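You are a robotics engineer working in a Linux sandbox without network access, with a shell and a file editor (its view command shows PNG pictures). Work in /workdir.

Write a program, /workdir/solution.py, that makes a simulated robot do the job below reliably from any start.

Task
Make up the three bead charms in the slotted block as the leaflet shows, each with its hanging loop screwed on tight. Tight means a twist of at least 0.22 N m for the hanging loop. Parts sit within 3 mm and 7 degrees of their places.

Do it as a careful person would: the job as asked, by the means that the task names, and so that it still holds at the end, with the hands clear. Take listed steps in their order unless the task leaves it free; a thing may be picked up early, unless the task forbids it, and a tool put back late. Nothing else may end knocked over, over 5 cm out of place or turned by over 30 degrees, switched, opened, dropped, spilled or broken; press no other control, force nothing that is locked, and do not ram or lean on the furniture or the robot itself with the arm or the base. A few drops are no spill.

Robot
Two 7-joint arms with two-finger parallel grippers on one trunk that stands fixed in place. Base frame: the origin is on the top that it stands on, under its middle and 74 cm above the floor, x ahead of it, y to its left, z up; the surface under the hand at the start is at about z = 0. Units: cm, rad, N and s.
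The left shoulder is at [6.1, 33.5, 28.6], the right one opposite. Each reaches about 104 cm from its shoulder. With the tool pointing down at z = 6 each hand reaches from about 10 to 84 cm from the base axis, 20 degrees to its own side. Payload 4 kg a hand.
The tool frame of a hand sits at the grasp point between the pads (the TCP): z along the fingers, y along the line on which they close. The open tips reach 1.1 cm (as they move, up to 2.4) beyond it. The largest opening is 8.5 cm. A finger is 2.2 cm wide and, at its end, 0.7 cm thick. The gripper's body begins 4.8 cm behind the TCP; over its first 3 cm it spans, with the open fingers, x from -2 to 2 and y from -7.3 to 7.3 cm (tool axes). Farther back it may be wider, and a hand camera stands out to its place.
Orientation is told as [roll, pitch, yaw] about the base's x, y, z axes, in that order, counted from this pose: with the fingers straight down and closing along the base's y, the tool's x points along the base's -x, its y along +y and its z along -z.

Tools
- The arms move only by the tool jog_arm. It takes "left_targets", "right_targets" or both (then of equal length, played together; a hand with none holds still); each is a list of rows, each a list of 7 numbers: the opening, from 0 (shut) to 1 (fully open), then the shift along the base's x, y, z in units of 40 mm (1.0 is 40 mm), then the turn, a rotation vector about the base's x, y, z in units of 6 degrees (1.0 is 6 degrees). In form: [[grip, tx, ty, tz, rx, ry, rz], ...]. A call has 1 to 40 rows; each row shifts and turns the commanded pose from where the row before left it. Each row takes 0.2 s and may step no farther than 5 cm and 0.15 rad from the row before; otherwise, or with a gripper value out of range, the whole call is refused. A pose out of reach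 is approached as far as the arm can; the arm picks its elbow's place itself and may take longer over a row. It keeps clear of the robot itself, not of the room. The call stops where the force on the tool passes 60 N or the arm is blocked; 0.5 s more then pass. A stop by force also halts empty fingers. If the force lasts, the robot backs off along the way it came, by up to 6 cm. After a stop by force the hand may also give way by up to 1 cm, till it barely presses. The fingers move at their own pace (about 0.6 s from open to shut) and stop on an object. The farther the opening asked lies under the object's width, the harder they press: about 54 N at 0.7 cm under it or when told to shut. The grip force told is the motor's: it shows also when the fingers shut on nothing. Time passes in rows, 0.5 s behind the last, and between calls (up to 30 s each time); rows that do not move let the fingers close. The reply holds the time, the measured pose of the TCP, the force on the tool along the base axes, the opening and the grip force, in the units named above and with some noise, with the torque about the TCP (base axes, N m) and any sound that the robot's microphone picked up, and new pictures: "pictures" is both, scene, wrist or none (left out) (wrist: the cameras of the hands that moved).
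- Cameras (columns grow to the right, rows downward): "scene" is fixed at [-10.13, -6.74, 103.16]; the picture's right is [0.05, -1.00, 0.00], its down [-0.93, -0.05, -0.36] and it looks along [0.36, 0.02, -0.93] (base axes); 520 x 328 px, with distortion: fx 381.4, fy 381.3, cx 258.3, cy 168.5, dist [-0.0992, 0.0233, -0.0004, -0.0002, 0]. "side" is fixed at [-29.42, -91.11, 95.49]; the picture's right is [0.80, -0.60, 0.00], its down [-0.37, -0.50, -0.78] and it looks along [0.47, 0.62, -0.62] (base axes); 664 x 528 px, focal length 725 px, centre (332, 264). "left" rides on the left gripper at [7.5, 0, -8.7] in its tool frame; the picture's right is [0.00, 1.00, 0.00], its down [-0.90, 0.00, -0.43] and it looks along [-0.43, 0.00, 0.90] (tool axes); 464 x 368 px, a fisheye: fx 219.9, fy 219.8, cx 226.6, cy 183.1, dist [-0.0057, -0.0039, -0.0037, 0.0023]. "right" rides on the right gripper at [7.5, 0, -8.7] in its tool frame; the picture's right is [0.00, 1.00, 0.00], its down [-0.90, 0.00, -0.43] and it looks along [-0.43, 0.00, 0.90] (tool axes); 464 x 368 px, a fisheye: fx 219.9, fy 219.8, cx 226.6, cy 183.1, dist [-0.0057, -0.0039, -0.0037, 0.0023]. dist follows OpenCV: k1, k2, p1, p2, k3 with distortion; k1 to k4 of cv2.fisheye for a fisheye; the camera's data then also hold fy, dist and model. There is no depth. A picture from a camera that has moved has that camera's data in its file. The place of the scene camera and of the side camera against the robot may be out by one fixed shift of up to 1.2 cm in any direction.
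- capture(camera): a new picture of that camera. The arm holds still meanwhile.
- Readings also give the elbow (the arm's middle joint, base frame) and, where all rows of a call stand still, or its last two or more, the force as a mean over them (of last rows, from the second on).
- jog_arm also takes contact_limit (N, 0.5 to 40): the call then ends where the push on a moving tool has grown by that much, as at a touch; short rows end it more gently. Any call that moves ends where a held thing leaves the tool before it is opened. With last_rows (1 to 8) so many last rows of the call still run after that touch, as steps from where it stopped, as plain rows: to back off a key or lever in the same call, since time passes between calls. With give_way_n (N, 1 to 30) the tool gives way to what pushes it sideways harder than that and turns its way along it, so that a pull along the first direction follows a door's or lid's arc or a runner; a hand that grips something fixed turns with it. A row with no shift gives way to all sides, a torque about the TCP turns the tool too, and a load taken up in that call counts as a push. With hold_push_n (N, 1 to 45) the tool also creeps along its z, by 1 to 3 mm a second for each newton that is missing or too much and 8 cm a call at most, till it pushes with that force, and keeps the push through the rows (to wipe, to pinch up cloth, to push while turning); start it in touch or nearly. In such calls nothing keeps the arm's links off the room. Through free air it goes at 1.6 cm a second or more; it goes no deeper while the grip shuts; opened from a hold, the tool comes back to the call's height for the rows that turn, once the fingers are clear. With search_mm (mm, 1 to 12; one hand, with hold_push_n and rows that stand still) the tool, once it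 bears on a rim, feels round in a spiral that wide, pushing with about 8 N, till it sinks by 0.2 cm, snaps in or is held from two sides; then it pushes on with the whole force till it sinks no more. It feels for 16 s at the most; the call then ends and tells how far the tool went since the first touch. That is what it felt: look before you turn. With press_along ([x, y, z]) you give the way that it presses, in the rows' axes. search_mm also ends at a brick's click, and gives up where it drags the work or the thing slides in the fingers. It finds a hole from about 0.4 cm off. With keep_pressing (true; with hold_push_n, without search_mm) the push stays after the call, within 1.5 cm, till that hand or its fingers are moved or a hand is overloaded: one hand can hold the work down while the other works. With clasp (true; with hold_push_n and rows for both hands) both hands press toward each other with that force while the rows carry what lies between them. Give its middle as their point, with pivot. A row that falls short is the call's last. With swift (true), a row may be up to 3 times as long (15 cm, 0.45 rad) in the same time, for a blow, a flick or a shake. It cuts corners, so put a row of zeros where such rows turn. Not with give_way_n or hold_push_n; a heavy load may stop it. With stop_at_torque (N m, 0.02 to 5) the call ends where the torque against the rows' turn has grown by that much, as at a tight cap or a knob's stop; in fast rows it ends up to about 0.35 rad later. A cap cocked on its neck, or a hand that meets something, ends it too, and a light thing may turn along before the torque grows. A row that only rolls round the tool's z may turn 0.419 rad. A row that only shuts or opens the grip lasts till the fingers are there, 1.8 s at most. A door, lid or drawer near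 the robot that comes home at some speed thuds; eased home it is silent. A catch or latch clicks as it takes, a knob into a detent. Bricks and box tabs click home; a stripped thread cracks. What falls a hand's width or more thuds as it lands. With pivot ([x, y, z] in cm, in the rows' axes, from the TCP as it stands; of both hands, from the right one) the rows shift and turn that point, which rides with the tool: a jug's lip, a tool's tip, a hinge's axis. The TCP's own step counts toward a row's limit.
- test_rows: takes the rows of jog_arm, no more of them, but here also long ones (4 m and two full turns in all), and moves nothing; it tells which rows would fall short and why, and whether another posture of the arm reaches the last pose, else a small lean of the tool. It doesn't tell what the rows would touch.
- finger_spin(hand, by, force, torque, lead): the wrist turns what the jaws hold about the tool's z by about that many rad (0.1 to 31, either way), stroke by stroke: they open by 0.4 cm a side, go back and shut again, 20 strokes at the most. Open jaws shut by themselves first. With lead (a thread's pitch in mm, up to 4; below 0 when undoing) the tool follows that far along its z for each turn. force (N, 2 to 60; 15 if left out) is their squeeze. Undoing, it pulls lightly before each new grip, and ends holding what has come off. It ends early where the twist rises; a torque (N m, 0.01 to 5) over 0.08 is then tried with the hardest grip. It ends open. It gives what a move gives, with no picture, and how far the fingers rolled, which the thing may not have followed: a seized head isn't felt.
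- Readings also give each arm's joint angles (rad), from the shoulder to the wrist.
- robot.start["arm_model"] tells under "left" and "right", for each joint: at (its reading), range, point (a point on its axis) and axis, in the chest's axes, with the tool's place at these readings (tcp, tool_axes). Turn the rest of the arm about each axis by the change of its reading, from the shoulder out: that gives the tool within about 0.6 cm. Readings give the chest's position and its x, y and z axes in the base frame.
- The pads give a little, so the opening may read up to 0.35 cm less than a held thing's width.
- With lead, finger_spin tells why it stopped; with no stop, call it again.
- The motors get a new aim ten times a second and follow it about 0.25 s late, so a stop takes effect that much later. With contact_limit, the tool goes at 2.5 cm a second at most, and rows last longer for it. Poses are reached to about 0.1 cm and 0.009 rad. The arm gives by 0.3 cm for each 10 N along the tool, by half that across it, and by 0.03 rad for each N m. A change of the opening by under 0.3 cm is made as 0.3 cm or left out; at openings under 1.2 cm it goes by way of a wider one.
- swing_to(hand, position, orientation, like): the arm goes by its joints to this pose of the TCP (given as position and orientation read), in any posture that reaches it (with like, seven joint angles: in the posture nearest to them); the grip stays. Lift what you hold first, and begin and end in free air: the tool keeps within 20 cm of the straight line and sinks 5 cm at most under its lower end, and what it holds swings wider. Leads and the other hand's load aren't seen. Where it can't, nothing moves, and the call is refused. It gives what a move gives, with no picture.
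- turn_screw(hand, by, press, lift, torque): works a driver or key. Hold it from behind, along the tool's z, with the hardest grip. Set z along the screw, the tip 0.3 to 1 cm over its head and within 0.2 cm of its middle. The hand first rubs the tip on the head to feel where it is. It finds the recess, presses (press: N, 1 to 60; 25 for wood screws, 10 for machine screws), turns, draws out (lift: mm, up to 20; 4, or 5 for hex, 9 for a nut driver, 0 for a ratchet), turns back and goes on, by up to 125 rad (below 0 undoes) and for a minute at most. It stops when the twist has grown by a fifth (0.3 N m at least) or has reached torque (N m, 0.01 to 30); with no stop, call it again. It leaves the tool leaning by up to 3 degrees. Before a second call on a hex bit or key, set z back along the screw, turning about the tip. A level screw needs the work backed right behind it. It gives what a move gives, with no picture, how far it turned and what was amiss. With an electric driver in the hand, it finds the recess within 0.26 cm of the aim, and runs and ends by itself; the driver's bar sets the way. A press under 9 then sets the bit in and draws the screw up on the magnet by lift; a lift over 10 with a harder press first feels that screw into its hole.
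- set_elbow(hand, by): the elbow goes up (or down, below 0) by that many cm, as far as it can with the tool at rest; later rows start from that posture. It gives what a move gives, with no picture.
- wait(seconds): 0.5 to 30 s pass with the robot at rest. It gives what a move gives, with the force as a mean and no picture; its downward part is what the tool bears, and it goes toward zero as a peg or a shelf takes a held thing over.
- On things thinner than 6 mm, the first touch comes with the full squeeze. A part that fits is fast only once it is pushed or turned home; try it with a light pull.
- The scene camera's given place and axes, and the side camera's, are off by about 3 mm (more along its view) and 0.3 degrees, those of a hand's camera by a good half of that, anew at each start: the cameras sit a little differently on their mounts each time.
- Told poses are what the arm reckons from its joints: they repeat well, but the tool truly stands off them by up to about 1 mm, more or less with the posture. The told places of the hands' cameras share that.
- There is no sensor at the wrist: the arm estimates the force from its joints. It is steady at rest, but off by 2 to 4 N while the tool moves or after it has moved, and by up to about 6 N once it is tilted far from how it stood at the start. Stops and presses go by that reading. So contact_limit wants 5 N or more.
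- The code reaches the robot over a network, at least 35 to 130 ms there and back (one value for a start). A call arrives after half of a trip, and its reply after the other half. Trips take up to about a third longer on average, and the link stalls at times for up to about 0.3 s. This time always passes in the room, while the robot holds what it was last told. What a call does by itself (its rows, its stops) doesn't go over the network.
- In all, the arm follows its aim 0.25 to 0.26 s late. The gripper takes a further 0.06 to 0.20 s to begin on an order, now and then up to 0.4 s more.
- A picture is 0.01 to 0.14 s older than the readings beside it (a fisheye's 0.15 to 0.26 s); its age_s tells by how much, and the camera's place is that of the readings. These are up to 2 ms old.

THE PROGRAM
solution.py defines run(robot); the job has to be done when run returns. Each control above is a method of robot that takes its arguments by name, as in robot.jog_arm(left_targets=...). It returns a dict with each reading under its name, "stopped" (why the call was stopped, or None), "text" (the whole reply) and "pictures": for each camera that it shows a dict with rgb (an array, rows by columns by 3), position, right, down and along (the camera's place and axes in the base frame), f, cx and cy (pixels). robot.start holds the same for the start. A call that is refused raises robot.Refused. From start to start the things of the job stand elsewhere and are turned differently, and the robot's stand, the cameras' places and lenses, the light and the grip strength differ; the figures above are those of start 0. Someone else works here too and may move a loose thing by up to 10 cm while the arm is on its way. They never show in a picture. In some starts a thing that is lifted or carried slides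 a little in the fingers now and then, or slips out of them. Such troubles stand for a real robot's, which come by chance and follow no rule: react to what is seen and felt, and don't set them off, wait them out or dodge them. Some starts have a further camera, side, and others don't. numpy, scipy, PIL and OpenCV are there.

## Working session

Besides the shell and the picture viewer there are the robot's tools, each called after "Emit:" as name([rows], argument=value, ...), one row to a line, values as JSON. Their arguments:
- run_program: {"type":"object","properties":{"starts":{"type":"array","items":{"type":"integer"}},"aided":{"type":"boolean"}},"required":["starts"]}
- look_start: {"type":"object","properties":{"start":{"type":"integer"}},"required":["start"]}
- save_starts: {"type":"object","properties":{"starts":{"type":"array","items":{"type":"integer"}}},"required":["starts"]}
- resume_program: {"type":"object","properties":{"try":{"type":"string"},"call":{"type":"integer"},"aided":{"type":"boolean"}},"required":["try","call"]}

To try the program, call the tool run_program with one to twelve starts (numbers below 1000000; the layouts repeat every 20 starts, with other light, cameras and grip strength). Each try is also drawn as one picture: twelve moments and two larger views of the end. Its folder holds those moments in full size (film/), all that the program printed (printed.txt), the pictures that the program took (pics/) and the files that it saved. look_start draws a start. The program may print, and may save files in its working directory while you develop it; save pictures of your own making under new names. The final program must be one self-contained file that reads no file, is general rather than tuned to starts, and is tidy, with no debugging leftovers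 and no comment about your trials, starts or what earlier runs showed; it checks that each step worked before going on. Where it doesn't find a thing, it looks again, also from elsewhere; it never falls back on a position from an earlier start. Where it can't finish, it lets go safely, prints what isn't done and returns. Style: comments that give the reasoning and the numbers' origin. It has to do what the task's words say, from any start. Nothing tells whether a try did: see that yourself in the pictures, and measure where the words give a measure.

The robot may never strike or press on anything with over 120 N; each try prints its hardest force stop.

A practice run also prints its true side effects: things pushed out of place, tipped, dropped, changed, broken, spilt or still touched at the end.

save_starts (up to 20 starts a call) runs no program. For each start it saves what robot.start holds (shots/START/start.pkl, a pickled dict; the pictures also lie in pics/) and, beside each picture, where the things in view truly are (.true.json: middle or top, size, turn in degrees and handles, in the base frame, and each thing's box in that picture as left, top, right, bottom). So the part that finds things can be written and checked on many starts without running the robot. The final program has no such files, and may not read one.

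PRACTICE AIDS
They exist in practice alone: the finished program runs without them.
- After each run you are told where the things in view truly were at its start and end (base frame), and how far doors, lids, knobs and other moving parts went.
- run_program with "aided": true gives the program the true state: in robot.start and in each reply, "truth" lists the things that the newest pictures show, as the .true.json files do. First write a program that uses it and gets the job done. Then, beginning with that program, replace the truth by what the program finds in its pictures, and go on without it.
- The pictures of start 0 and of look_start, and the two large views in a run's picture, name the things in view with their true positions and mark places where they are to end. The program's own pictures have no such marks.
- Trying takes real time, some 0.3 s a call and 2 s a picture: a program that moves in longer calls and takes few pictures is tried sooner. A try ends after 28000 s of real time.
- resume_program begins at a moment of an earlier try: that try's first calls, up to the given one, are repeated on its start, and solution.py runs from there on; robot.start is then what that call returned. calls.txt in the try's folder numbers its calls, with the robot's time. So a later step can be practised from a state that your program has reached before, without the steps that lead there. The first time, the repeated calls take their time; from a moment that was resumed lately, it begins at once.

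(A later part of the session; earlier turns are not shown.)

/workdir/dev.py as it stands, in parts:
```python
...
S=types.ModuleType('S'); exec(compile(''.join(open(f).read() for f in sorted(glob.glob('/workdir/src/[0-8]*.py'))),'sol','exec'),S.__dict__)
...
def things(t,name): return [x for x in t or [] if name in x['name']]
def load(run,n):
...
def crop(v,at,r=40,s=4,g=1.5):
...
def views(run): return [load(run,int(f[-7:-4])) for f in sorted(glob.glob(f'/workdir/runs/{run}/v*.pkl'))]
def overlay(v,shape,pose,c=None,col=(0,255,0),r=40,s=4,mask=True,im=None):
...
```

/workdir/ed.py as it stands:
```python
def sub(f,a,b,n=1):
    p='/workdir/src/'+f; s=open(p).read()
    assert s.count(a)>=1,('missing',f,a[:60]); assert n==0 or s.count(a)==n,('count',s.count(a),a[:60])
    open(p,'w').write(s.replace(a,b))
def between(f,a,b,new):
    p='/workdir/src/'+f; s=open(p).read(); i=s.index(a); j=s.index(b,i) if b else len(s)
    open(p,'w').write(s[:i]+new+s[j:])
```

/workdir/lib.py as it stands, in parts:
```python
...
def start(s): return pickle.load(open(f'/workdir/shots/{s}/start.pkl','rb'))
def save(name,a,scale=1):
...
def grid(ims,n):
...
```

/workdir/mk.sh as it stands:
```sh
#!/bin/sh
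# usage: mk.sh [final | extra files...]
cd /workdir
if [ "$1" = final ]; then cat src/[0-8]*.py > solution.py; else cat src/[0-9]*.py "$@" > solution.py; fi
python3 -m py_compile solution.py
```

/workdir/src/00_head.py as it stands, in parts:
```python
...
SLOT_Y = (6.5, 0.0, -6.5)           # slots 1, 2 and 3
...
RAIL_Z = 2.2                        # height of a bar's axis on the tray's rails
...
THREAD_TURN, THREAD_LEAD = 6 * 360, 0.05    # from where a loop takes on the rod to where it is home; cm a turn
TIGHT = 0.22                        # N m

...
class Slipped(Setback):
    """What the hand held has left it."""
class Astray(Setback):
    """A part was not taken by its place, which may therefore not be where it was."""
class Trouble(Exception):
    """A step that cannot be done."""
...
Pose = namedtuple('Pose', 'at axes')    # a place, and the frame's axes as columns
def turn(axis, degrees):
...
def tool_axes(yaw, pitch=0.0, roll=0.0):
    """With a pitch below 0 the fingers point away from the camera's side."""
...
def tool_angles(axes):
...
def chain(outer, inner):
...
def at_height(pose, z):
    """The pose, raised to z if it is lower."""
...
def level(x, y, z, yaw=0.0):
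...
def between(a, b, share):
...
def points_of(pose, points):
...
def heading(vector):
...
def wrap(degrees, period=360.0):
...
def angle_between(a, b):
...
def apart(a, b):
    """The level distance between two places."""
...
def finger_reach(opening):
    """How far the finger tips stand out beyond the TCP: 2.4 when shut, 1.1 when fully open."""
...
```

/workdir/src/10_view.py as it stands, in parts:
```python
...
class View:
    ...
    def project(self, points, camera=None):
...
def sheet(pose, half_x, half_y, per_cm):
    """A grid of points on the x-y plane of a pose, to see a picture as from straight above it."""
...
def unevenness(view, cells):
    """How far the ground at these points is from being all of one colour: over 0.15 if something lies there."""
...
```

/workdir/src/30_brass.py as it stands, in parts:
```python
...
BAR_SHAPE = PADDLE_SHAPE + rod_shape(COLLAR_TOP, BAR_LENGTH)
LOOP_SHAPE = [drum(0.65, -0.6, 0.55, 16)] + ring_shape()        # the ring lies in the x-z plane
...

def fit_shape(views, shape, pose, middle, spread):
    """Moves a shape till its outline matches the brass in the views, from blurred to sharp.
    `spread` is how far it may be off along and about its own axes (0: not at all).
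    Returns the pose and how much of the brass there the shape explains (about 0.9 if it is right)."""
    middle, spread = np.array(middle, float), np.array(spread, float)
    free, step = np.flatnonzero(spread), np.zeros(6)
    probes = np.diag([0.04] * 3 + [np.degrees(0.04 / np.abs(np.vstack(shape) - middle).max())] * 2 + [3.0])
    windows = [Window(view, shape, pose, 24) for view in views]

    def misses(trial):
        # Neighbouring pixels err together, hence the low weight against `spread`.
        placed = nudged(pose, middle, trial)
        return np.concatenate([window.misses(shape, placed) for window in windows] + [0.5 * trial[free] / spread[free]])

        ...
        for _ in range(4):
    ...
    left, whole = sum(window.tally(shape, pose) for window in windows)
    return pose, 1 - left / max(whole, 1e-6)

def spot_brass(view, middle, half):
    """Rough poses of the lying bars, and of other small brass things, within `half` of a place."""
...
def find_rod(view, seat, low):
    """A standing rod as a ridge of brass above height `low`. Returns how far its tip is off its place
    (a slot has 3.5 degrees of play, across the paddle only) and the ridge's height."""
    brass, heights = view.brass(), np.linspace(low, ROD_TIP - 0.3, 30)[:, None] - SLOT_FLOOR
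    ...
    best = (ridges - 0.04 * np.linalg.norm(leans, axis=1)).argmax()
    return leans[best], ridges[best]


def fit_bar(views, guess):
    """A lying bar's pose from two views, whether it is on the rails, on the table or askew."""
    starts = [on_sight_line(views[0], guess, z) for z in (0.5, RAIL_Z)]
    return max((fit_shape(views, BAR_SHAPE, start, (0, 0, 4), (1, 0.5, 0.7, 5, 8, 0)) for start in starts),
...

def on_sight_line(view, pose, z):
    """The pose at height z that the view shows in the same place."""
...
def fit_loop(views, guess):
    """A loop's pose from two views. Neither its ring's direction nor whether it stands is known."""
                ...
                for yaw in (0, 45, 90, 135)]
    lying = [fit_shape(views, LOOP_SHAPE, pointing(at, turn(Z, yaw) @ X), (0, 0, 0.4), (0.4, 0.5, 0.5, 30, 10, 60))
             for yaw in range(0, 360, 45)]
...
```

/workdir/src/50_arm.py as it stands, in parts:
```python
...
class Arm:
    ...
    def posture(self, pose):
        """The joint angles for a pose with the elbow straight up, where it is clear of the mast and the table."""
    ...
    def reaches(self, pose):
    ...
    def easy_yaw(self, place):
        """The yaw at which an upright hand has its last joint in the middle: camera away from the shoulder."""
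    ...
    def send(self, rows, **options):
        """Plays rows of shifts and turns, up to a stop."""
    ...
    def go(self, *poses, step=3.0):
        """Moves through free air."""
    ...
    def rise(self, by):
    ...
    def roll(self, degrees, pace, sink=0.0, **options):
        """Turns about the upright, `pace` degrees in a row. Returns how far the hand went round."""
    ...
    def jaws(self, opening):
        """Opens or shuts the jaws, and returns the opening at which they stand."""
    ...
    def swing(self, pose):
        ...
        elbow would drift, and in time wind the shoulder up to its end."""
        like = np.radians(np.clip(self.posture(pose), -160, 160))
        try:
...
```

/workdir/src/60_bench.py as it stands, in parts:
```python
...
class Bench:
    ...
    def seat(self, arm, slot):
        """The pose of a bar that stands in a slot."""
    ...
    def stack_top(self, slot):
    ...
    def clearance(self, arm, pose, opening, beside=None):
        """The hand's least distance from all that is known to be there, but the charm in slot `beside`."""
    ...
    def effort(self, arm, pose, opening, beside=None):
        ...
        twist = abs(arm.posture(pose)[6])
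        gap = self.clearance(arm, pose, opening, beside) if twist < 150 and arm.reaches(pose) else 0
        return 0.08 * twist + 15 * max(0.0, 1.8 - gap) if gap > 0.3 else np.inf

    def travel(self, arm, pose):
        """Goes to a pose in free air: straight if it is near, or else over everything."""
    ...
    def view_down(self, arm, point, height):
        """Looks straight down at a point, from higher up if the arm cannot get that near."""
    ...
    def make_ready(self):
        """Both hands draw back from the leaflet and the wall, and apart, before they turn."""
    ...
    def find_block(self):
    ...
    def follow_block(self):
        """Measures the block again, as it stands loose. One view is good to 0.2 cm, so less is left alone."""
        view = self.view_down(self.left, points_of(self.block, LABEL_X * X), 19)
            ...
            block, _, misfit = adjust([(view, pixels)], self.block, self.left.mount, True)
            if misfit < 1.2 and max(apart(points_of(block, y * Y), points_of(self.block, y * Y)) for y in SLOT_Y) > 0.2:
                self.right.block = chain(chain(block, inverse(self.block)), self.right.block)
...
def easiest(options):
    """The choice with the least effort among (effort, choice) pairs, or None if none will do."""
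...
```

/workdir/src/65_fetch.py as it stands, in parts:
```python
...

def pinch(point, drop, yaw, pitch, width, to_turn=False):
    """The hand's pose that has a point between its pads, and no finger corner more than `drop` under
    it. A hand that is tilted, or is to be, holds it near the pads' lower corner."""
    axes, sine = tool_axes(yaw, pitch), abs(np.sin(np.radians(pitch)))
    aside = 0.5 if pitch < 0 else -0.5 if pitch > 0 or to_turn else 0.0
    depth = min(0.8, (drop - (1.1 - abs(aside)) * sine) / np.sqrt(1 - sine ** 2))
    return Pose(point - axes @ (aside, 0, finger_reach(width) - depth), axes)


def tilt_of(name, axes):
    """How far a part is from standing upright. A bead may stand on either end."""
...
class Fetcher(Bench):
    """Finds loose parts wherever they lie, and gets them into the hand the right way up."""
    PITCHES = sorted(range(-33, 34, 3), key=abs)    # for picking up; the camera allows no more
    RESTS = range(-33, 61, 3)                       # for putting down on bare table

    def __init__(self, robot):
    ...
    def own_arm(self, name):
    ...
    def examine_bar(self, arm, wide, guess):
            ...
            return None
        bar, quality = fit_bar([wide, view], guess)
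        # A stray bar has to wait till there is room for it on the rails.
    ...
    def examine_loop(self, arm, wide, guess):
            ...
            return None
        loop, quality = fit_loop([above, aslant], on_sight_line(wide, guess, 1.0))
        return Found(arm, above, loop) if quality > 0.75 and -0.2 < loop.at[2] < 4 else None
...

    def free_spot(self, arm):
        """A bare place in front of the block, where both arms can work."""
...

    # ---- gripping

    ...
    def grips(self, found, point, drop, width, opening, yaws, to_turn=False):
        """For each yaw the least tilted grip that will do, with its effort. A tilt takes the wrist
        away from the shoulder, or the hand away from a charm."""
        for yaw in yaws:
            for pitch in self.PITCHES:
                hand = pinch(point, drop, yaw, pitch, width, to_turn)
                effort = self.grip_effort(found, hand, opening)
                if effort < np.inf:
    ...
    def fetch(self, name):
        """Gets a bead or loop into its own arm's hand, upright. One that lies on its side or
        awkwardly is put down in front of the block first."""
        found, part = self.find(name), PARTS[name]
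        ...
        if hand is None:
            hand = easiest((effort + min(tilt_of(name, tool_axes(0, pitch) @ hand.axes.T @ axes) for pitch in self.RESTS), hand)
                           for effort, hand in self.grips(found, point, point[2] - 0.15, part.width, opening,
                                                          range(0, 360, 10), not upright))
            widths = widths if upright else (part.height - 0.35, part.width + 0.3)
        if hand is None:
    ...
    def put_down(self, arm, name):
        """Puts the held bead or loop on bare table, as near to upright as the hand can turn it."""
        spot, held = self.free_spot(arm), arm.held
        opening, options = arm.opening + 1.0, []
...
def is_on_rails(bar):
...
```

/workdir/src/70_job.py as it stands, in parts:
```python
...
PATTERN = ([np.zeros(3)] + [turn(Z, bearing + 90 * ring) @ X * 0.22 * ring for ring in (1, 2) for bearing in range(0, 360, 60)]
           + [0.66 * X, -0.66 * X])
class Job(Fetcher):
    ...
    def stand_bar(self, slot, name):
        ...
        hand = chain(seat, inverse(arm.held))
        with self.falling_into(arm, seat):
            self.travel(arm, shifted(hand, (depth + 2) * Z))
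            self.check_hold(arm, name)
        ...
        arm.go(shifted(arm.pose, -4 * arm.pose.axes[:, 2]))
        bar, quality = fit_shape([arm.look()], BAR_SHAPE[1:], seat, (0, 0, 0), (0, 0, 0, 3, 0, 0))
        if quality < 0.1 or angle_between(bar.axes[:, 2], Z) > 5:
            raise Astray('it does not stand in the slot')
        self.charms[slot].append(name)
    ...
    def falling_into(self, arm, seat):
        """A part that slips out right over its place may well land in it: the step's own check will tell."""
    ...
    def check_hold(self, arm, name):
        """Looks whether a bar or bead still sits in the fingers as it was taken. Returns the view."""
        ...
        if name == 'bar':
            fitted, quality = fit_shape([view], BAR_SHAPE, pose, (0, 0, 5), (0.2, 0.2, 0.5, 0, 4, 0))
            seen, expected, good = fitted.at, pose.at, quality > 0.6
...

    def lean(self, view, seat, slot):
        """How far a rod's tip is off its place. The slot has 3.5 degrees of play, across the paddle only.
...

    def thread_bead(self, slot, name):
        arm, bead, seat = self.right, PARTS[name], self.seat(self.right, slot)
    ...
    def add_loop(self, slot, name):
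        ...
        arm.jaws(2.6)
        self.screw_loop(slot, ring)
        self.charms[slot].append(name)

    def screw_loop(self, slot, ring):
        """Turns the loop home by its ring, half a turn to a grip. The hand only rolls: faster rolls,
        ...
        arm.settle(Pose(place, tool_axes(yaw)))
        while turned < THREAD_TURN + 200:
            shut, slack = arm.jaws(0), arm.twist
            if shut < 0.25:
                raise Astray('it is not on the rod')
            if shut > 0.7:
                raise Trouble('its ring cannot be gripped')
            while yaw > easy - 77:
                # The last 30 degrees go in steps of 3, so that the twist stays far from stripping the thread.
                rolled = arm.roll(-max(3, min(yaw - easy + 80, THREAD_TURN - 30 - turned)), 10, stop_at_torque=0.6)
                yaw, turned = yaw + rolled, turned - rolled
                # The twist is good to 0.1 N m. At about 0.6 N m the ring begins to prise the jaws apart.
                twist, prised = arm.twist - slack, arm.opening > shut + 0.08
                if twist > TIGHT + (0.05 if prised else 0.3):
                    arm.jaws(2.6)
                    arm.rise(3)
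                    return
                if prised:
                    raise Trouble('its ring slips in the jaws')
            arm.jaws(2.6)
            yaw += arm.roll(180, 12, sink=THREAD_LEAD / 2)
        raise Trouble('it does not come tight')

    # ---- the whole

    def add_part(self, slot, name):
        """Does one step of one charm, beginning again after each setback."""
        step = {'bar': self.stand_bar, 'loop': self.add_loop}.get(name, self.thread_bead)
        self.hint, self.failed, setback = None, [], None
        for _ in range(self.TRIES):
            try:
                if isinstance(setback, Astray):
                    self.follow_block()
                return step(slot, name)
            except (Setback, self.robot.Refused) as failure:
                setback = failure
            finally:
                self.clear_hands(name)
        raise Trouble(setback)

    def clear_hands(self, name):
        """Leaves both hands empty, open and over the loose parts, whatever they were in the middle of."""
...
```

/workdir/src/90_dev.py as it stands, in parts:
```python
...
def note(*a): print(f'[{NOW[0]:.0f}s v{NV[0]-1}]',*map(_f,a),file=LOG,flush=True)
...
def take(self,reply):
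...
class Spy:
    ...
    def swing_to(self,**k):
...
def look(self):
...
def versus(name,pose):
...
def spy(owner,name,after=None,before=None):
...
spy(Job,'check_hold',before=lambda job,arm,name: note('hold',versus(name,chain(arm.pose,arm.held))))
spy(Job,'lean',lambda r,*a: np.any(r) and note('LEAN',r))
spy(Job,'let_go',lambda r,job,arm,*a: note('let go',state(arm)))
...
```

```bash
cd /workdir && cat > /tmp/e.py <<'EOF'
import sys; sys.path.insert(0,'/workdir')
from ed import *
# rod
between('70_job.py',"        bar, quality = fit_shape([arm.look()], BAR_SHAPE[1:], seat","            raise Astray('it does not stand","        if find_rod(arm.look(), seat, self.stack_top(slot) + 0.3) is None:\n")
between('70_job.py',"    def lean(self","    def thread_bead(","")
sub('70_job.py',"""        with self.falling_into(arm, seat):
            for offset in self.lean(before, seat, slot) + PATTERN:""","""        lean = find_rod(before, seat, self.stack_top(slot) + 0.3)
        if lean is None:
            raise Astray('the rod is not to be seen')
        with self.falling_into(arm, seat):
            for offset in lean + PATTERN:""")
sub('30_brass.py','''    """A standing rod as a ridge of brass above height `low`. Returns how far its tip is off its place
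    (a slot has 3.5 degrees of play, across the paddle only) and the ridge's height."""''','''    """Looks for a standing rod, as a ridge of brass above height `low`. Returns how far its tip is off
    its place (a slot has 3.5 degrees of play, across the paddle only), or None if it is not there."""''')
sub('30_brass.py',"    return leans[best], ridges[best]\n","""    if ridges[best] < 0.08:     # a rod gives 0.19 or more
        return None
    return leans[best] * (np.linalg.norm(leans[best]) > 0.15)       # less is within the error of the view
""")
sub('90_dev.py',"spy(Job,'lean',lambda r,*a: np.any(r) and note('LEAN',r))","spy(G,'find_rod',lambda r,*a: np.any(r) and note('LEAN',r))")
# bar on rails
between('30_brass.py',"    starts = [on_sight_line(views[0], guess, z)","def on_sight_line",'''    low, high = (on_sight_line(views[0], guess, z) for z in (0.5, RAIL_Z))
    bar, quality = max((fit_shape(views, BAR_SHAPE, start, (0, 0, 4), (1, 0.5, 0.7, 5, 8, 0)) for start in (low, high)),
                       key=lambda fit: fit[1])
    # The thin rod's slope is poorly seen, so the rails are believed if they explain about as much.
    on_rails = fit_shape(views, BAR_SHAPE, high, (0, 0, 4), (0, 0.5, 0.7, 5, 0, 0))
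    return on_rails if on_rails[1] > quality - 0.05 else (bar, quality)


''')
sub('30_brass.py',"(0.4, 0.5, 0.5, 30, 10, 60))","(0.4, 0.5, 0.5, 30, 0, 60))")
# swing
between('50_arm.py',"        like = np.radians(np.clip(self.posture(pose)",None,'''        middle = (self.pose.at + pose.at) / 2
        for way in ([pose], [Pose(middle, tool_axes(self.easy_yaw(middle))), pose]):
            with contextlib.suppress(self.robot.Refused):       # then nothing has moved
                for stop in way:
                    like = self.posture(stop)
                    like[6] = wrap(like[6] - 20) + 20       # of the last joint's two ends, this one is easier to leave
                    self.take(self.robot.swing_to(hand=self.side, position=stop.at.tolist(),
                                                  orientation=np.radians(tool_angles(stop.axes)[::-1]).tolist(),
                                                  like=np.radians(np.clip(like, -160, 160)).tolist()))
                break
        self.go(pose)


''')
sub('60_bench.py',"""        gap = self.clearance(arm, pose, opening, beside) if twist < 150 and arm.reaches(pose) else 0
        return 0.08 * twist + 15 * max(0.0, 1.8 - gap) if gap > 0.3 else np.inf
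""","""        gap = self.clearance(arm, pose, opening, beside) if arm.reaches(pose) else 0
        # Near the last joint's end the arm has to help with its elbow.
        return 0.08 * twist + 50 * (twist > 150) + 15 * max(0.0, 1.8 - gap) if gap > 0.3 else np.inf
""")
sub('60_bench.py',"One view is good to 0.2 cm, so less","One view is good to 0.1 cm, so less")
sub('60_bench.py',"for y in SLOT_Y) > 0.2:","for y in SLOT_Y) > 0.12:")
# toppled parts
between('65_fetch.py',"def pinch(","def tilt_of",'''def pinch(point, drop, yaw, pitch, width, to_turn=False):
    """The hand's pose that has a point between its pads, and no finger corner more than `drop` under
    it. A tilted hand holds it near the pads' lower corner, unless it is to tilt the other way later."""
    axes, sine = tool_axes(yaw, pitch), abs(np.sin(np.radians(pitch)))
    aside = 0.0 if to_turn and abs(pitch) < 25 else -0.5 * np.sign(pitch)
    depth = min(0.8, (drop - (1.1 - abs(aside)) * sine) / np.sqrt(1 - sine ** 2))
    return Pose(point - axes @ (aside, 0, finger_reach(width) - depth), axes)


''')
sub('65_fetch.py',"""    PITCHES = sorted(range(-33, 34, 3), key=abs)    # for picking up; the camera allows no more
    RESTS = range(-33, 61, 3)                       # for putting down on bare table
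""","""    PITCHES = range(-33, 34, 3)     # for picking up; the camera allows no more
    RESTS = range(-33, 58, 3)       # for putting down on bare table
""")
between('65_fetch.py','''        """For each yaw the least tilted grip''',"                hand = pinch(point",'''        """For each yaw the least tilted grip that will do, with its effort. A tilt takes the wrist
        away from the shoulder, or the hand away from a charm. To stand a part up, the hand starts
        at -21 degrees, which leaves 12 of the 90 for the part to fall by itself."""
        for yaw in yaws:
            for pitch in sorted(self.PITCHES, key=lambda pitch: abs(pitch + 21 * to_turn)):
''')
between('65_fetch.py',"            hand = easiest((effort + min(tilt_of","            widths = widths if upright",'''            grips = self.grips(found, point, point[2] - 0.15, part.width, opening, range(0, 360, 10), not upright)
            hand = easiest((effort + 2 * min(tilt_of(name, tool_axes(0, rest) @ hand.axes.T @ axes) for rest in self.RESTS), hand)
                           for effort, hand in grips)
''')
between('65_fetch.py',"    def free_spot(","    # ---- gripping",'''    def free_spot(self, arm, name):
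        """A bare place to put a part down. Its own arm goes behind or beside its tray, where the hand
        can tilt every way; the other arm hands it over in front of the block."""
        if arm is self.own_arm(name):
            area = self.block.at + ((17, 22, 0) if arm is self.left else (14, -60, 0))
        else:
            area = np.array([max(15.0, self.block.at[0] - 13), np.clip(self.block.at[1], -3, 3), 0])
        view = self.view_down(arm, area, 19)
        if view is None:
            raise Trouble('there is no room to put it down')
        return min((area + y * Y for y in range(-6, 7, 2)),
                   key=lambda spot: unevenness(view, sheet(level(*spot), 3.5, 3.5, 6)) + 0.003 * apart(spot, area))

''')
sub('65_fetch.py',"self.free_spot(arm), arm.held","self.free_spot(arm, name), arm.held")
sub('65_fetch.py',"""One that lies on its side or
        awkwardly is put down in front of the block first.""","""One that lies on its side or
        awkwardly is put down on bare table first.""")
# screwing
sub('70_job.py',"""        self.screw_loop(slot, ring)
""","""        self.screw_loop(slot, ring)
        self.leave_upright(slot, ring)
""")
between('70_job.py',"        while turned < THREAD_TURN + 200:","    # ---- the whole",'''        while turned < THREAD_TURN + 200:
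            shut, slack, twists = arm.jaws(0), arm.twist, [0.0]
            if shut < 0.25:
                raise Astray('it is not on the rod')
            if shut > 0.7:
                raise Trouble('its ring cannot be gripped')
            while yaw > easy - 77:
                # The last 30 degrees go in steps of 3, so that the twist stays far from stripping the thread.
                rolled = arm.roll(-max(3, min(yaw - easy + 80, THREAD_TURN - 30 - turned)), 10, stop_at_torque=0.6)
                yaw, turned = yaw + rolled, turned - rolled
                # One reading of the twist is good to 0.1 N m only. At about 0.45 N m, twice what is
                # asked, the ring begins to prise the jaws apart; that and the readings have to agree.
                twists.append(arm.twist - slack)
                prised = arm.opening - shut
                if (prised > 0.08 and max(twists[-3:]) > TIGHT + 0.08) or min(twists[-2:]) > TIGHT + 0.35:
                    return
                if prised > 0.25:
                    raise Trouble('its ring slips in the jaws')
            arm.jaws(2.6)
            yaw += arm.roll(180, 12, sink=THREAD_LEAD / 2)
        raise Trouble('it does not come tight')

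    def leave_upright(self, slot, ring):
        """Lets go of a finished charm. It may fall aside in its slot's play; shutting the jaws on
        its ring then brings it back."""
        arm = self.left
        arm.roll(9, 9, sink=0.1)        # undoes the wind-up in the pads, and sets the paddle down
        rest, loop = arm.pose, level(*self.seat(arm, slot).at[:2], LOOP_HOME, ring)
        for _ in range(3):
            arm.jaws(2.6)
            arm.rise(3)
            seen, quality = fit_shape([arm.look()], LOOP_SHAPE, loop, (0, 0, 0), (0, 0.5, 0, 0, 0, 0))
            if quality < 0.3 or apart(seen.at, loop.at) < 0.25:
                return
            arm.go(rest, step=1.0)
            arm.jaws(0)
        arm.jaws(2.6)
        arm.rise(3)

''')
sub('00_head.py',"TIGHT = 0.22 ","LOOP_HOME = 11.95                   # the height of its barrel's middle then\nTIGHT = 0.22 ")
EOF
python3 /tmp/e.py; ./mk.sh; cat > t45.py <<'EOF'
from dev import *
import re
print('lying loop')
for n in (98,102,106,110,126):
    a,b=load('027_start5',n),load('027_start5',n+1); g=level(*a.camera.at[:2],1.0)
    p,q=fit_loop([a,b],g); print(n,p.at,round(heading(p.axes[:,2])),round(q,2))
print('bars')
for run in ('026_start8','027_start13','027_start4'):
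    wide=None;k=0
    for f in sorted(glob.glob(f'runs/{run}/v*.pkl')):
        who=pickle.load(open(f,'rb'))['who']; n=int(f[-7:-4])
        if who[:3]==['fetch_bar','find','view_down']: wide=load(run,n)
        if 'examine_bar' in who:
            k+=1
            if run=='027_start4' and k%6 or run!='027_start4' and k>5: continue
            v=load(run,n); G=spot_brass(wide,wide.camera.at*(1,1,0),14)[0]
            aim=lambda g: np.linalg.norm(v.project(points_of(g,(0,0,3)))-(226,130))
            g=min(G,key=aim); p,q=fit_bar([wide,v],g); c=points_of(p,(0,0,5.5)); t=min(things(v.truth,'bar'),key=lambda t:apart(t['centre'],c))
            print(run,n,is_on_rails(p),round(q,2),np.array(t['centre'])-c,t['centre'][2],t['tilt'])
EOF
python3 t45.py
```

```text
lying loop
98 [23.2  24.73  1.2 ] 0 0.87
102 [15.62  7.35  0.75] 9 0.89
106 [14.78  7.1   0.72] 0 0.83
110 [15.12  6.99  0.74] 0 0.83
126 [15.29  7.17  0.87] 7 0.84
bars
026_start8 11 True 0.92 [-0.08 -0.02 -0.  ] 2.2 90
026_start8 12 True 0.96 [-0.02 -0.09 -0.  ] 2.2 90
026_start8 14 True 0.91 [-0.09 -0.03 -0.  ] 2.2 90
026_start8 15 False -0.78 [ 0.27 -0.07 -0.01] 2.2 90
026_start8 16 True 0.94 [-0.11 -0.02 -0.  ] 2.2 90
027_start13 11 False -0.07 [-0.32  0.2   1.04] 2.2 90
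027_start13 16 True 0.97 [ 0.02 -0.02 -0.  ] 2.2 90
027_start13 19 False -0.02 [ 0.32 -0.08  4.55] 2.2 90
027_start13 21 True 0.94 [-0.03 -0.05 -0.  ] 2.2 90
027_start13 23 False 0.02 [ 0.07 -0.    3.17] 2.2 90
027_start4 31 True 0.91 [-0.01  0.01 -0.  ] 2.2 90
027_start4 45 True 0.93 [-0.09  0.02 -0.  ] 2.2 90
027_start4 70 False 0.9 [-0.01  0.02  0.05] 2.0 76
027_start4 91 False -1.17 [-3.54  0.64  5.57] 6.3 4
027_start4 121 False 0.82 [ 0.12 -0.03  0.06] 2.0 76
027_start4 165 False 0.92 [0.12 0.03 0.14] 2.0 76
```

```bash
cd /workdir && cat > t46.py <<'EOF'
from dev import *
ims=[[],[],[],[]]
for n in (98,102,106,110,126):
    a,b=load('027_start5',n),load('027_start5',n+1); g=level(*a.camera.at[:2],1.0)
    p,q=fit_loop([a,b],g); print(p.axes[:,2],q)
    for k,v in enumerate((a,b)):
        ims[2*k].append(crop(v,p.at,r=28,s=4)); ims[2*k+1].append(overlay(v,LOOP_SHAPE,p,r=28,s=4,mask=False))
save('a',grid(sum(ims,[]),5))
EOF
python3 t46.py
```

```text
[0. 0. 1.] 0.87311304
[ 0.99  0.15 -0.07] 0.8906064
[0. 0. 1.] 0.83301926
[0. 0. 1.] 0.8316486
[ 0.99  0.12 -0.03] 0.8355287
```

View /workdir/v/a.png

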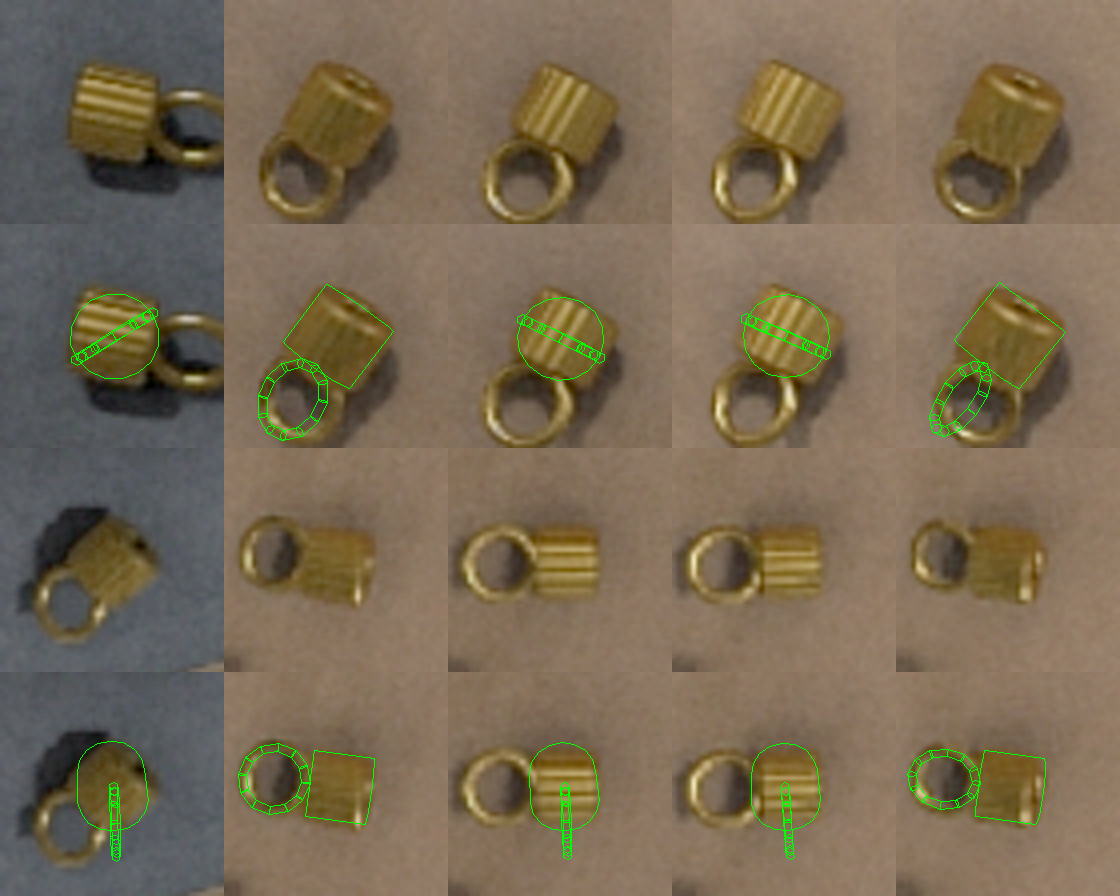

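```bash
cd /workdir && cat > /tmp/e.py <<'EOF'
import sys; sys.path.insert(0,'/workdir')
from ed import *
sub('30_brass.py','''def fit_shape(views''','''# `quality` is the share of the brass along the outline that the shape explains (about 0.9 if it
# is right), and `amount` is how much brass that is.
Fit = namedtuple('Fit', 'pose quality amount')


def fit_shape(views''')
sub('30_brass.py','''its own axes (0: not at all).
    Returns the pose and how much of the brass there the shape explains (about 0.9 if it is right)."""''','''its own axes (0: not at all)."""''')
sub('30_brass.py',"    return pose, 1 - left / max(whole, 1e-6)","    return Fit(pose, 1 - left / max(whole, 1e-6), whole - left)")
between('30_brass.py',"    bar, quality = max((fit_shape(views, BAR_SHAPE","def on_sight_line",'''    free = max((fit_shape(views, BAR_SHAPE, start, (0, 0, 4), (1, 0.5, 0.7, 5, 8, 0)) for start in (low, high)),
               key=lambda fit: fit.quality)
    # The thin rod's slope is poorly seen, so the rails are believed if they explain about as much.
    on_rails = fit_shape(views, BAR_SHAPE, high, (0, 0, 4), (0, 0.5, 0.7, 5, 0, 0))
    return on_rails if on_rails.quality > free.quality - 0.05 else free


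''')
between('30_brass.py',"    lying = [fit_shape(views, LOOP_SHAPE",None,'''    # A lying loop tends to tip on to its ring, which then lies flat.
    lying = [fit_shape(views, LOOP_SHAPE, Pose(at, turn(Z, yaw) @ turn(Y, 100) @ turn(Z, roll)), (0, 0, 0.4),
                       (0.5, 0.5, 0.5, 25, 25, 60)) for yaw in range(0, 360, 45) for roll in (0, 90)]
    return max(standing + lying, key=lambda fit: fit.quality * fit.amount * (fit.quality > 0))


''')
sub('65_fetch.py',"bar, quality = fit_bar(","bar, quality, _ = fit_bar(")
sub('65_fetch.py',"loop, quality = fit_loop(","loop, quality, _ = fit_loop(")
sub('65_fetch.py',"bar, quality = fit_shape(","bar, quality, _ = fit_shape(")
sub('70_job.py',"fitted, quality = fit_shape(","fitted, quality, _ = fit_shape(")
sub('70_job.py',"seen, quality = fit_shape(","seen, quality, _ = fit_shape(")
EOF
python3 /tmp/e.py; ./mk.sh; cat > t47.py <<'EOF'
from dev import *
import time
fs=S.fit_shape; ALL=[]
def spy(*a): r=fs(*a); ALL.append(r); return r
S.fit_shape=spy
for d in sorted(glob.glob('runs/02[57]_*')):
    run=d[5:]; k=0
    for f in sorted(glob.glob(d+'/v*.pkl')):
        who=pickle.load(open(f,'rb'))['who']; n=int(f[-7:-4])
        if who[1:3]==['examine_loop','view_aslant']:
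            k+=1
            if (run=='027_start5' and k>9) or (run!='027_start5' and k!=2): continue
            a,b=load(run,n-1),load(run,n); ALL.clear(); t=time.time()
            p,q,m=fit_loop([a,b],level(*a.camera.at[:2],1.0))
            st=max(ALL[:4],key=lambda f:f.quality*f.amount); ly=max(ALL[4:],key=lambda f:f.quality*f.amount)
            print(run,n,p.at,f'h{heading(p.axes[:,2]):.0f} tilt {angle_between(p.axes[:,2],Z):.0f} stand {st.quality:.2f} {st.amount:.0f} lie {ly.quality:.2f} {ly.amount:.0f} {angle_between(ly.pose.axes[:,2],Z):.0f} {time.time()-t:.0f}s')
EOF
timeout 560 python3 t47.py
```

```text
025_start0 262 [15.08  6.96  0.7 ] h0 tilt 0 stand 0.96 148 lie 0.85 130 102 1s
025_start1 144 [19.66  1.02  0.7 ] h0 tilt 0 stand 0.96 131 lie 0.87 118 101 1s
025_start3 554 [24.5  -3.85  0.75] h120 tilt 99 stand 0.88 123 lie 0.94 197 99 1s
027_start1 80 [26.06 20.71  1.15] h0 tilt 0 stand 0.96 310 lie 0.85 279 102 1s
027_start11 81 [23.18 21.35  1.36] h0 tilt 0 stand 0.97 332 lie 0.88 281 101 1s
027_start12 96 [22.42 21.76  1.44] h0 tilt 0 stand 0.97 352 lie 0.85 295 102 1s
027_start13 85 [23.61 37.17  1.23] h0 tilt 0 stand 0.95 375 lie 0.83 309 114 1s
027_start2 82 [30.9  30.95  1.22] h0 tilt 0 stand 0.96 369 lie 0.89 330 109 1s
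027_start5 91 [23.44 28.49  1.27] h0 tilt 0 stand 0.97 314 lie 0.89 274 100 1s
027_start5 96 [22.46 22.72  1.23] h0 tilt 0 stand 0.96 365 lie 0.85 325 104 1s
027_start5 99 [23.22 24.73  1.34] h107 tilt 95 stand 0.87 239 lie 0.93 406 95 1s
027_start5 103 [15.7   7.36  0.83] h14 tilt 110 stand 0.82 116 lie 0.95 231 110 1s
027_start5 107 [14.82  7.13  0.76] h18 tilt 101 stand 0.83 98 lie 0.91 176 101 1s
027_start5 111 [15.12  7.    0.76] h18 tilt 98 stand 0.82 99 lie 0.92 180 98 1s
027_start5 115 [15.14  7.02  0.75] h17 tilt 98 stand 0.84 97 lie 0.90 175 98 1s
027_start5 119 [15.14  6.85  0.76] h18 tilt 101 stand 0.83 100 lie 0.92 179 101 1s
027_start5 123 [14.91  7.57  0.79] h17 tilt 99 stand 0.84 94 lie 0.91 179 99 1s
027_start7 84 [21.76 32.02  1.16] h0 tilt 0 stand 0.98 200 lie 0.89 185 113 1s
027_start8 88 [21.07 40.87  1.31] h0 tilt 0 stand 0.97 253 lie 0.88 232 115 1s
027_start9 93 [22.95 27.47  1.18] h0 tilt 0 stand 0.97 288 lie 0.90 274 96 1s
```

```bash
cd /workdir && cat > ex/drop.py <<'EOF'
LIMIT[0]=2300
def _drop_run(self):
    self.make_ready(); self.find_block()
    rng=np.random.default_rng(int(abs(self.robot.start['left_position'][0])*100)); out=[]
    def step(slot,name):
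        self.fetch(name); arm=self.own_arm(name)
        if name!='loop': arm.go(at_height(arm.pose,14)); self.check_hold(arm,name)
        if todo:
            z,tilt,share=todo.pop(0); p=arm.pose.at+share*(self.block.at-arm.pose.at); p[2]=z
            self.travel(arm,Pose(p,tool_axes(arm.easy_yaw(p)+rng.uniform(-40,40),-tilt,rng.uniform(-10,10))))
            note('DROP',name,p); arm.send([[0]*6]); arm.asked=4.0; arm.held=None; arm.send([[0]*6]); arm.asked=0; arm.send([[0]*6]*3)
            raise Slipped('on purpose')
        arm.go(at_height(arm.pose,15)); note('FINAL',versus(name,chain(arm.pose,arm.held))); arm.look()
    self.add_loop=self.thread_bead=step; self.TRIES=14
    for name in ('loop',rng.choice(['teal','purple','orange','yellow']),'dark','loop'):
        todo=[(rng.choice([9,12,20]),rng.choice([35,45]),rng.choice([0,0.3]))]
        t=NOW[0]; n=len(EVENTS)
        try: self.add_part(0,str(name)); out.append((str(name),len(EVENTS)-n,round(NOW[0]-t)))
        except Trouble as e: out.append((str(name),'FAIL',str(e)))
    print(out); EVENTS.clear()
    return []
Job.run=_drop_run
EOF
./mk.sh ex/drop.py
```

```text
(no output)
```

Emit:
run_program(starts=[3,4,5,14], aided=true)

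```text
start 3: the program ran to its end; ended at 796 s after 516 calls; force stops 0; side effects: none; picture: runs/028_start3/film.png
truly, at the start (base frame, cm): charm bar middle [39.4, 32.9, 2.2], turned -90.0 degrees; dark wooden bead middle [36.7, -22.6, 1.2], turned 160.0 degrees; confetti bead middle [31.2, -17.8, 1.8], turned -180.0 degrees; spacer disc middle [42.2, -27.4, 1.0], turned -160.0 degrees; confetti bead middle [30.9, -40.3, 1.3], turned 60.0 degrees; charm bar middle [39.4, 27.0, 2.2], turned -90.0 degrees; dark wooden bead middle [31.2, -27.4, 1.2], turned -150.0 degrees; confetti bead middle [42.2, -22.6, 1.8], turned -130.0 degrees; spacer disc middle [36.7, -17.8, 1.0], turned -110.0 degrees; confetti bead middle [36.7, -32.2, 1.8], turned -90.0 degrees; charm bar middle [39.4, 21.2, 2.2], turned -90.0 degrees; dark wooden bead middle [42.2, -32.2, 1.2], turned -100.0 degrees; confetti bead middle [36.7, -27.4, 1.8], turned -80.0 degrees; spacer disc middle [31.2, -22.6, 1.0], turned -60.0 degrees; confetti bead middle [42.2, -17.8, 1.8], turned -40.0 degrees; hanging loop middle [30.7, 32.8, 1.9], turned -65.0 degrees
truly, at the end (base frame, cm): charm bar middle [39.4, 32.9, 2.2], turned -90.0 degrees; dark wooden bead middle [51.7, -55.0, 0.7], turned 58.0 degrees; confetti bead middle [31.2, -17.8, 1.8], turned -180.0 degrees; spacer disc middle [42.2, -27.4, 1.0], turned -160.0 degrees; confetti bead middle [30.9, -40.3, 1.3], turned 60.0 degrees; charm bar middle [39.4, 27.0, 2.2], turned -90.0 degrees; dark wooden bead middle [31.2, -27.4, 1.2], turned -150.0 degrees; confetti bead middle [42.2, -22.6, 1.8], turned -130.0 degrees; spacer disc middle [36.7, -17.8, 1.0], turned -110.0 degrees; confetti bead middle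 [36.7, -32.2, 1.8], turned -90.0 degrees; charm bar middle [39.4, 21.2, 2.2], turned -90.0 degrees; dark wooden bead middle [42.2, -32.2, 1.2], turned -100.0 degrees; confetti bead middle [36.7, -27.4, 1.8], turned -80.0 degrees; spacer disc middle [31.2, -22.6, 1.0], turned -60.0 degrees; confetti bead middle [51.7, -62.9, 1.3], turned 169.0 degrees; hanging loop middle [54.7, 17.1, 1.4], turned 165.0 degrees
[('loop', 1, 106), ('orange', 6, 306), ('dark', 3, 135), ('loop', 2, 170)]
sim 795.6 real 800 views 69 0 []

start 4: the program ran to its end; ended at 636 s after 379 calls; force stops 0; side effects: none; picture: runs/028_start4/film.png
truly, at the start (base frame, cm): charm bar middle [29.7, 44.0, 2.2], turned -87.0 degrees; dark wooden bead middle [26.7, -12.6, 1.2], turned 160.0 degrees; confetti bead middle [21.2, -7.8, 1.8], turned -180.0 degrees; spacer disc middle [32.2, -17.4, 1.0], turned -160.0 degrees; confetti bead middle [22.3, -33.8, 1.3], turned 161.0 degrees; charm bar middle [30.1, 38.2, 2.2], turned -87.0 degrees; dark wooden bead middle [22.8, -16.7, 1.2], turned 169.0 degrees; confetti bead middle [32.2, -12.6, 1.8], turned -130.0 degrees; spacer disc middle [26.7, -7.8, 1.0], turned -110.0 degrees; confetti bead middle [26.7, -22.2, 1.8], turned -90.0 degrees; charm bar middle [30.4, 32.4, 2.2], turned -87.0 degrees; dark wooden bead middle [32.2, -22.2, 1.2], turned -100.0 degrees; confetti bead middle [26.7, -17.4, 1.8], turned -80.0 degrees; spacer disc middle [21.2, -12.6, 1.0], turned -60.0 degrees; confetti bead middle [32.2, -7.8, 1.8], turned -40.0 degrees; hanging loop middle [21.1, 43.5, 1.9], turned -62.0 degrees
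truly, at the end (base frame, cm): charm bar middle [29.7, 44.0, 2.2], turned -87.0 degrees; dark wooden bead middle [35.8, -39.1, 0.7], turned 3.0 degrees; confetti bead middle [21.2, -7.8, 1.8], turned -180.0 degrees; spacer disc middle [32.2, -17.4, 1.0], turned -160.0 degrees; confetti bead middle [22.3, -33.8, 1.3], turned 161.0 degrees; charm bar middle [30.1, 38.2, 2.2], turned -87.0 degrees; dark wooden bead middle [22.8, -16.7, 1.2], turned 169.0 degrees; confetti bead middle [32.2, -12.6, 1.8], turned -130.0 degrees; spacer disc middle [26.7, -7.8, 1.0], turned -110.0 degrees; confetti bead middle [26.7, -22.2, 1.8], turned -90.0 degrees; charm bar middle [30.4, 32.4, 2.2], turned -87.0 degrees; dark wooden bead middle [32.2, -22.2, 1.2], turned -100.0 degrees; confetti bead middle [26.7, -17.4, 1.8], turned -80.0 degrees; spacer disc middle [21.2, -12.6, 1.0], turned -60.0 degrees; confetti bead middle [41.7, -53.0, 1.3], turned -147.0 degrees; hanging loop middle [44.8, 27.0, 1.4], turned 15.0 degrees
[('loop', 1, 151), ('orange', 3, 127), ('dark', 3, 78), ('loop', 1, 192)]
sim 635.8 real 633 views 48 0 []

start 5: the program ran to its end; ended at 1483 s after 905 calls; force stops 0; side effects: none; picture: runs/028_start5/film.png
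truly, at the start (base frame, cm): charm bar middle [32.9, 32.8, 2.2], turned -99.0 degrees; dark wooden bead middle [27.1, -21.7, 1.2], turned 163.0 degrees; confetti bead middle [21.4, -17.2, 1.8], turned -177.0 degrees; spacer disc middle [32.8, -26.3, 1.0], turned -157.0 degrees; confetti bead middle [22.1, -31.6, 1.8], turned -137.0 degrees; charm bar middle [32.0, 27.1, 2.2], turned -99.0 degrees; dark wooden bead middle [21.0, -43.9, 0.7], turned 21.0 degrees; confetti bead middle [32.6, -21.5, 1.8], turned -127.0 degrees; spacer disc middle [26.9, -17.0, 1.0], turned -107.0 degrees; confetti bead middle [27.6, -31.3, 1.8], turned -87.0 degrees; charm bar middle [31.0, 21.3, 2.2], turned -99.0 degrees; dark wooden bead middle [33.1, -31.1, 1.2], turned -97.0 degrees; confetti bead middle [27.3, -26.5, 1.8], turned -77.0 degrees; spacer disc middle [21.6, -22.0, 1.0], turned -57.0 degrees; confetti bead middle [32.4, -16.7, 1.8], turned -37.0 degrees; hanging loop middle [24.4, 34.2, 1.9], turned -74.0 degrees
truly, at the end (base frame, cm): charm bar middle [36.0, 29.9, 2.2], turned -114.0 degrees; dark wooden bead middle [41.6, -55.0, 0.7], turned 162.0 degrees; confetti bead middle [21.3, -17.2, 1.8], turned -177.0 degrees; spacer disc middle [32.8, -26.3, 1.0], turned -157.0 degrees; confetti bead middle [22.1, -31.6, 1.8], turned -137.0 degrees; charm bar middle [33.5, 24.6, 2.2], turned -113.0 degrees; dark wooden bead middle [21.0, -43.9, 0.7], turned 21.0 degrees; confetti bead middle [32.6, -21.5, 1.8], turned -127.0 degrees; spacer disc middle [26.9, -16.9, 1.0], turned -108.0 degrees; confetti bead middle [41.8, -63.0, 1.3], turned 143.0 degrees; charm bar middle [31.2, 19.2, 2.2], turned -114.0 degrees; dark wooden bead middle [33.1, -31.1, 1.2],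 turned -97.0 degrees; confetti bead middle [27.3, -26.5, 1.8], turned -77.0 degrees; spacer disc middle [21.6, -22.0, 1.0], turned -57.0 degrees; confetti bead middle [32.4, -16.7, 1.8], turned -37.0 degrees; hanging loop middle [44.6, 22.9, 1.4], turned 15.0 degrees
[('loop', 2, 139), ('purple', 8, 350), ('dark', 3, 162), ('loop', 'FAIL', 'it has to be put down upright and within reach')]
sim 1483.0 real 1511 views 111 0 []

start 14: the program ran to its end; ended at 1547 s after 887 calls; force stops 0; side effects: none; picture: runs/028_start14/film.png
truly, at the start (base frame, cm): charm bar middle [31.5, 21.5, 2.2], turned -87.0 degrees; dark wooden bead middle [26.7, -32.6, 1.2], turned 160.0 degrees; confetti bead middle [21.2, -27.8, 1.8], turned -180.0 degrees; spacer disc middle [32.2, -37.4, 1.0], turned -160.0 degrees; confetti bead middle [21.2, -42.2, 1.8], turned -140.0 degrees; charm bar middle [31.9, 15.6, 2.2], turned -87.0 degrees; dark wooden bead middle [22.1, -55.7, 0.7], turned -40.0 degrees; confetti bead middle [32.2, -32.6, 1.8], turned -130.0 degrees; spacer disc middle [26.7, -27.8, 1.0], turned -110.0 degrees; confetti bead middle [26.7, -42.2, 1.8], turned -90.0 degrees; charm bar middle [32.2, 9.8, 2.2], turned -87.0 degrees; dark wooden bead middle [32.2, -42.2, 1.2], turned -100.0 degrees; confetti bead middle [26.7, -37.4, 1.8], turned -80.0 degrees; spacer disc middle [21.2, -32.6, 1.0], turned -60.0 degrees; confetti bead middle [32.2, -27.8, 1.8], turned -40.0 degrees; hanging loop middle [22.9, 20.9, 1.9], turned -62.0 degrees
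truly, at the end (base frame, cm): charm bar middle [15.4, -7.4, 0.8], turned -169.0 degrees; dark wooden bead middle [41.7, -75.0, 0.7], turned 119.0 degrees; confetti bead middle [21.2, -27.8, 1.8], turned 180.0 degrees; spacer disc middle [32.2, -37.4, 1.0], turned -160.0 degrees; confetti bead middle [21.2, -42.2, 1.8], turned -140.0 degrees; charm bar middle [32.0, 15.7, 2.2], turned -87.0 degrees; dark wooden bead middle [22.1, -55.7, 0.7], turned -40.0 degrees; confetti bead middle [39.3, -68.3, 1.4], turned 89.0 degrees; spacer disc middle [26.7, -27.8, 1.0], turned -110.0 degrees; confetti bead middle [26.7, -42.2, 1.8], turned -90.0 degrees; charm bar middle [32.1, 9.6, 2.2], turned -89.0 degrees; dark wooden bead middle [32.2, -42.2, 1.2], turned -100.0 degrees; confetti bead middle [26.7, -37.4, 1.8], turned -81.0 degrees; spacer disc middle [21.2, -32.6, 1.0], turned -60.0 degrees; confetti bead middle [32.2, -27.8, 1.8], turned -40.0 degrees; hanging loop middle [26.0, 9.5, 1.2], turned 2.0 degrees
[('loop', 1, 106), ('yellow', 'FAIL', 'it was not found'), ('dark', 2, 125), ('loop', 4, 232)]
sim 1547.4 real 1379 views 144 0 []
```

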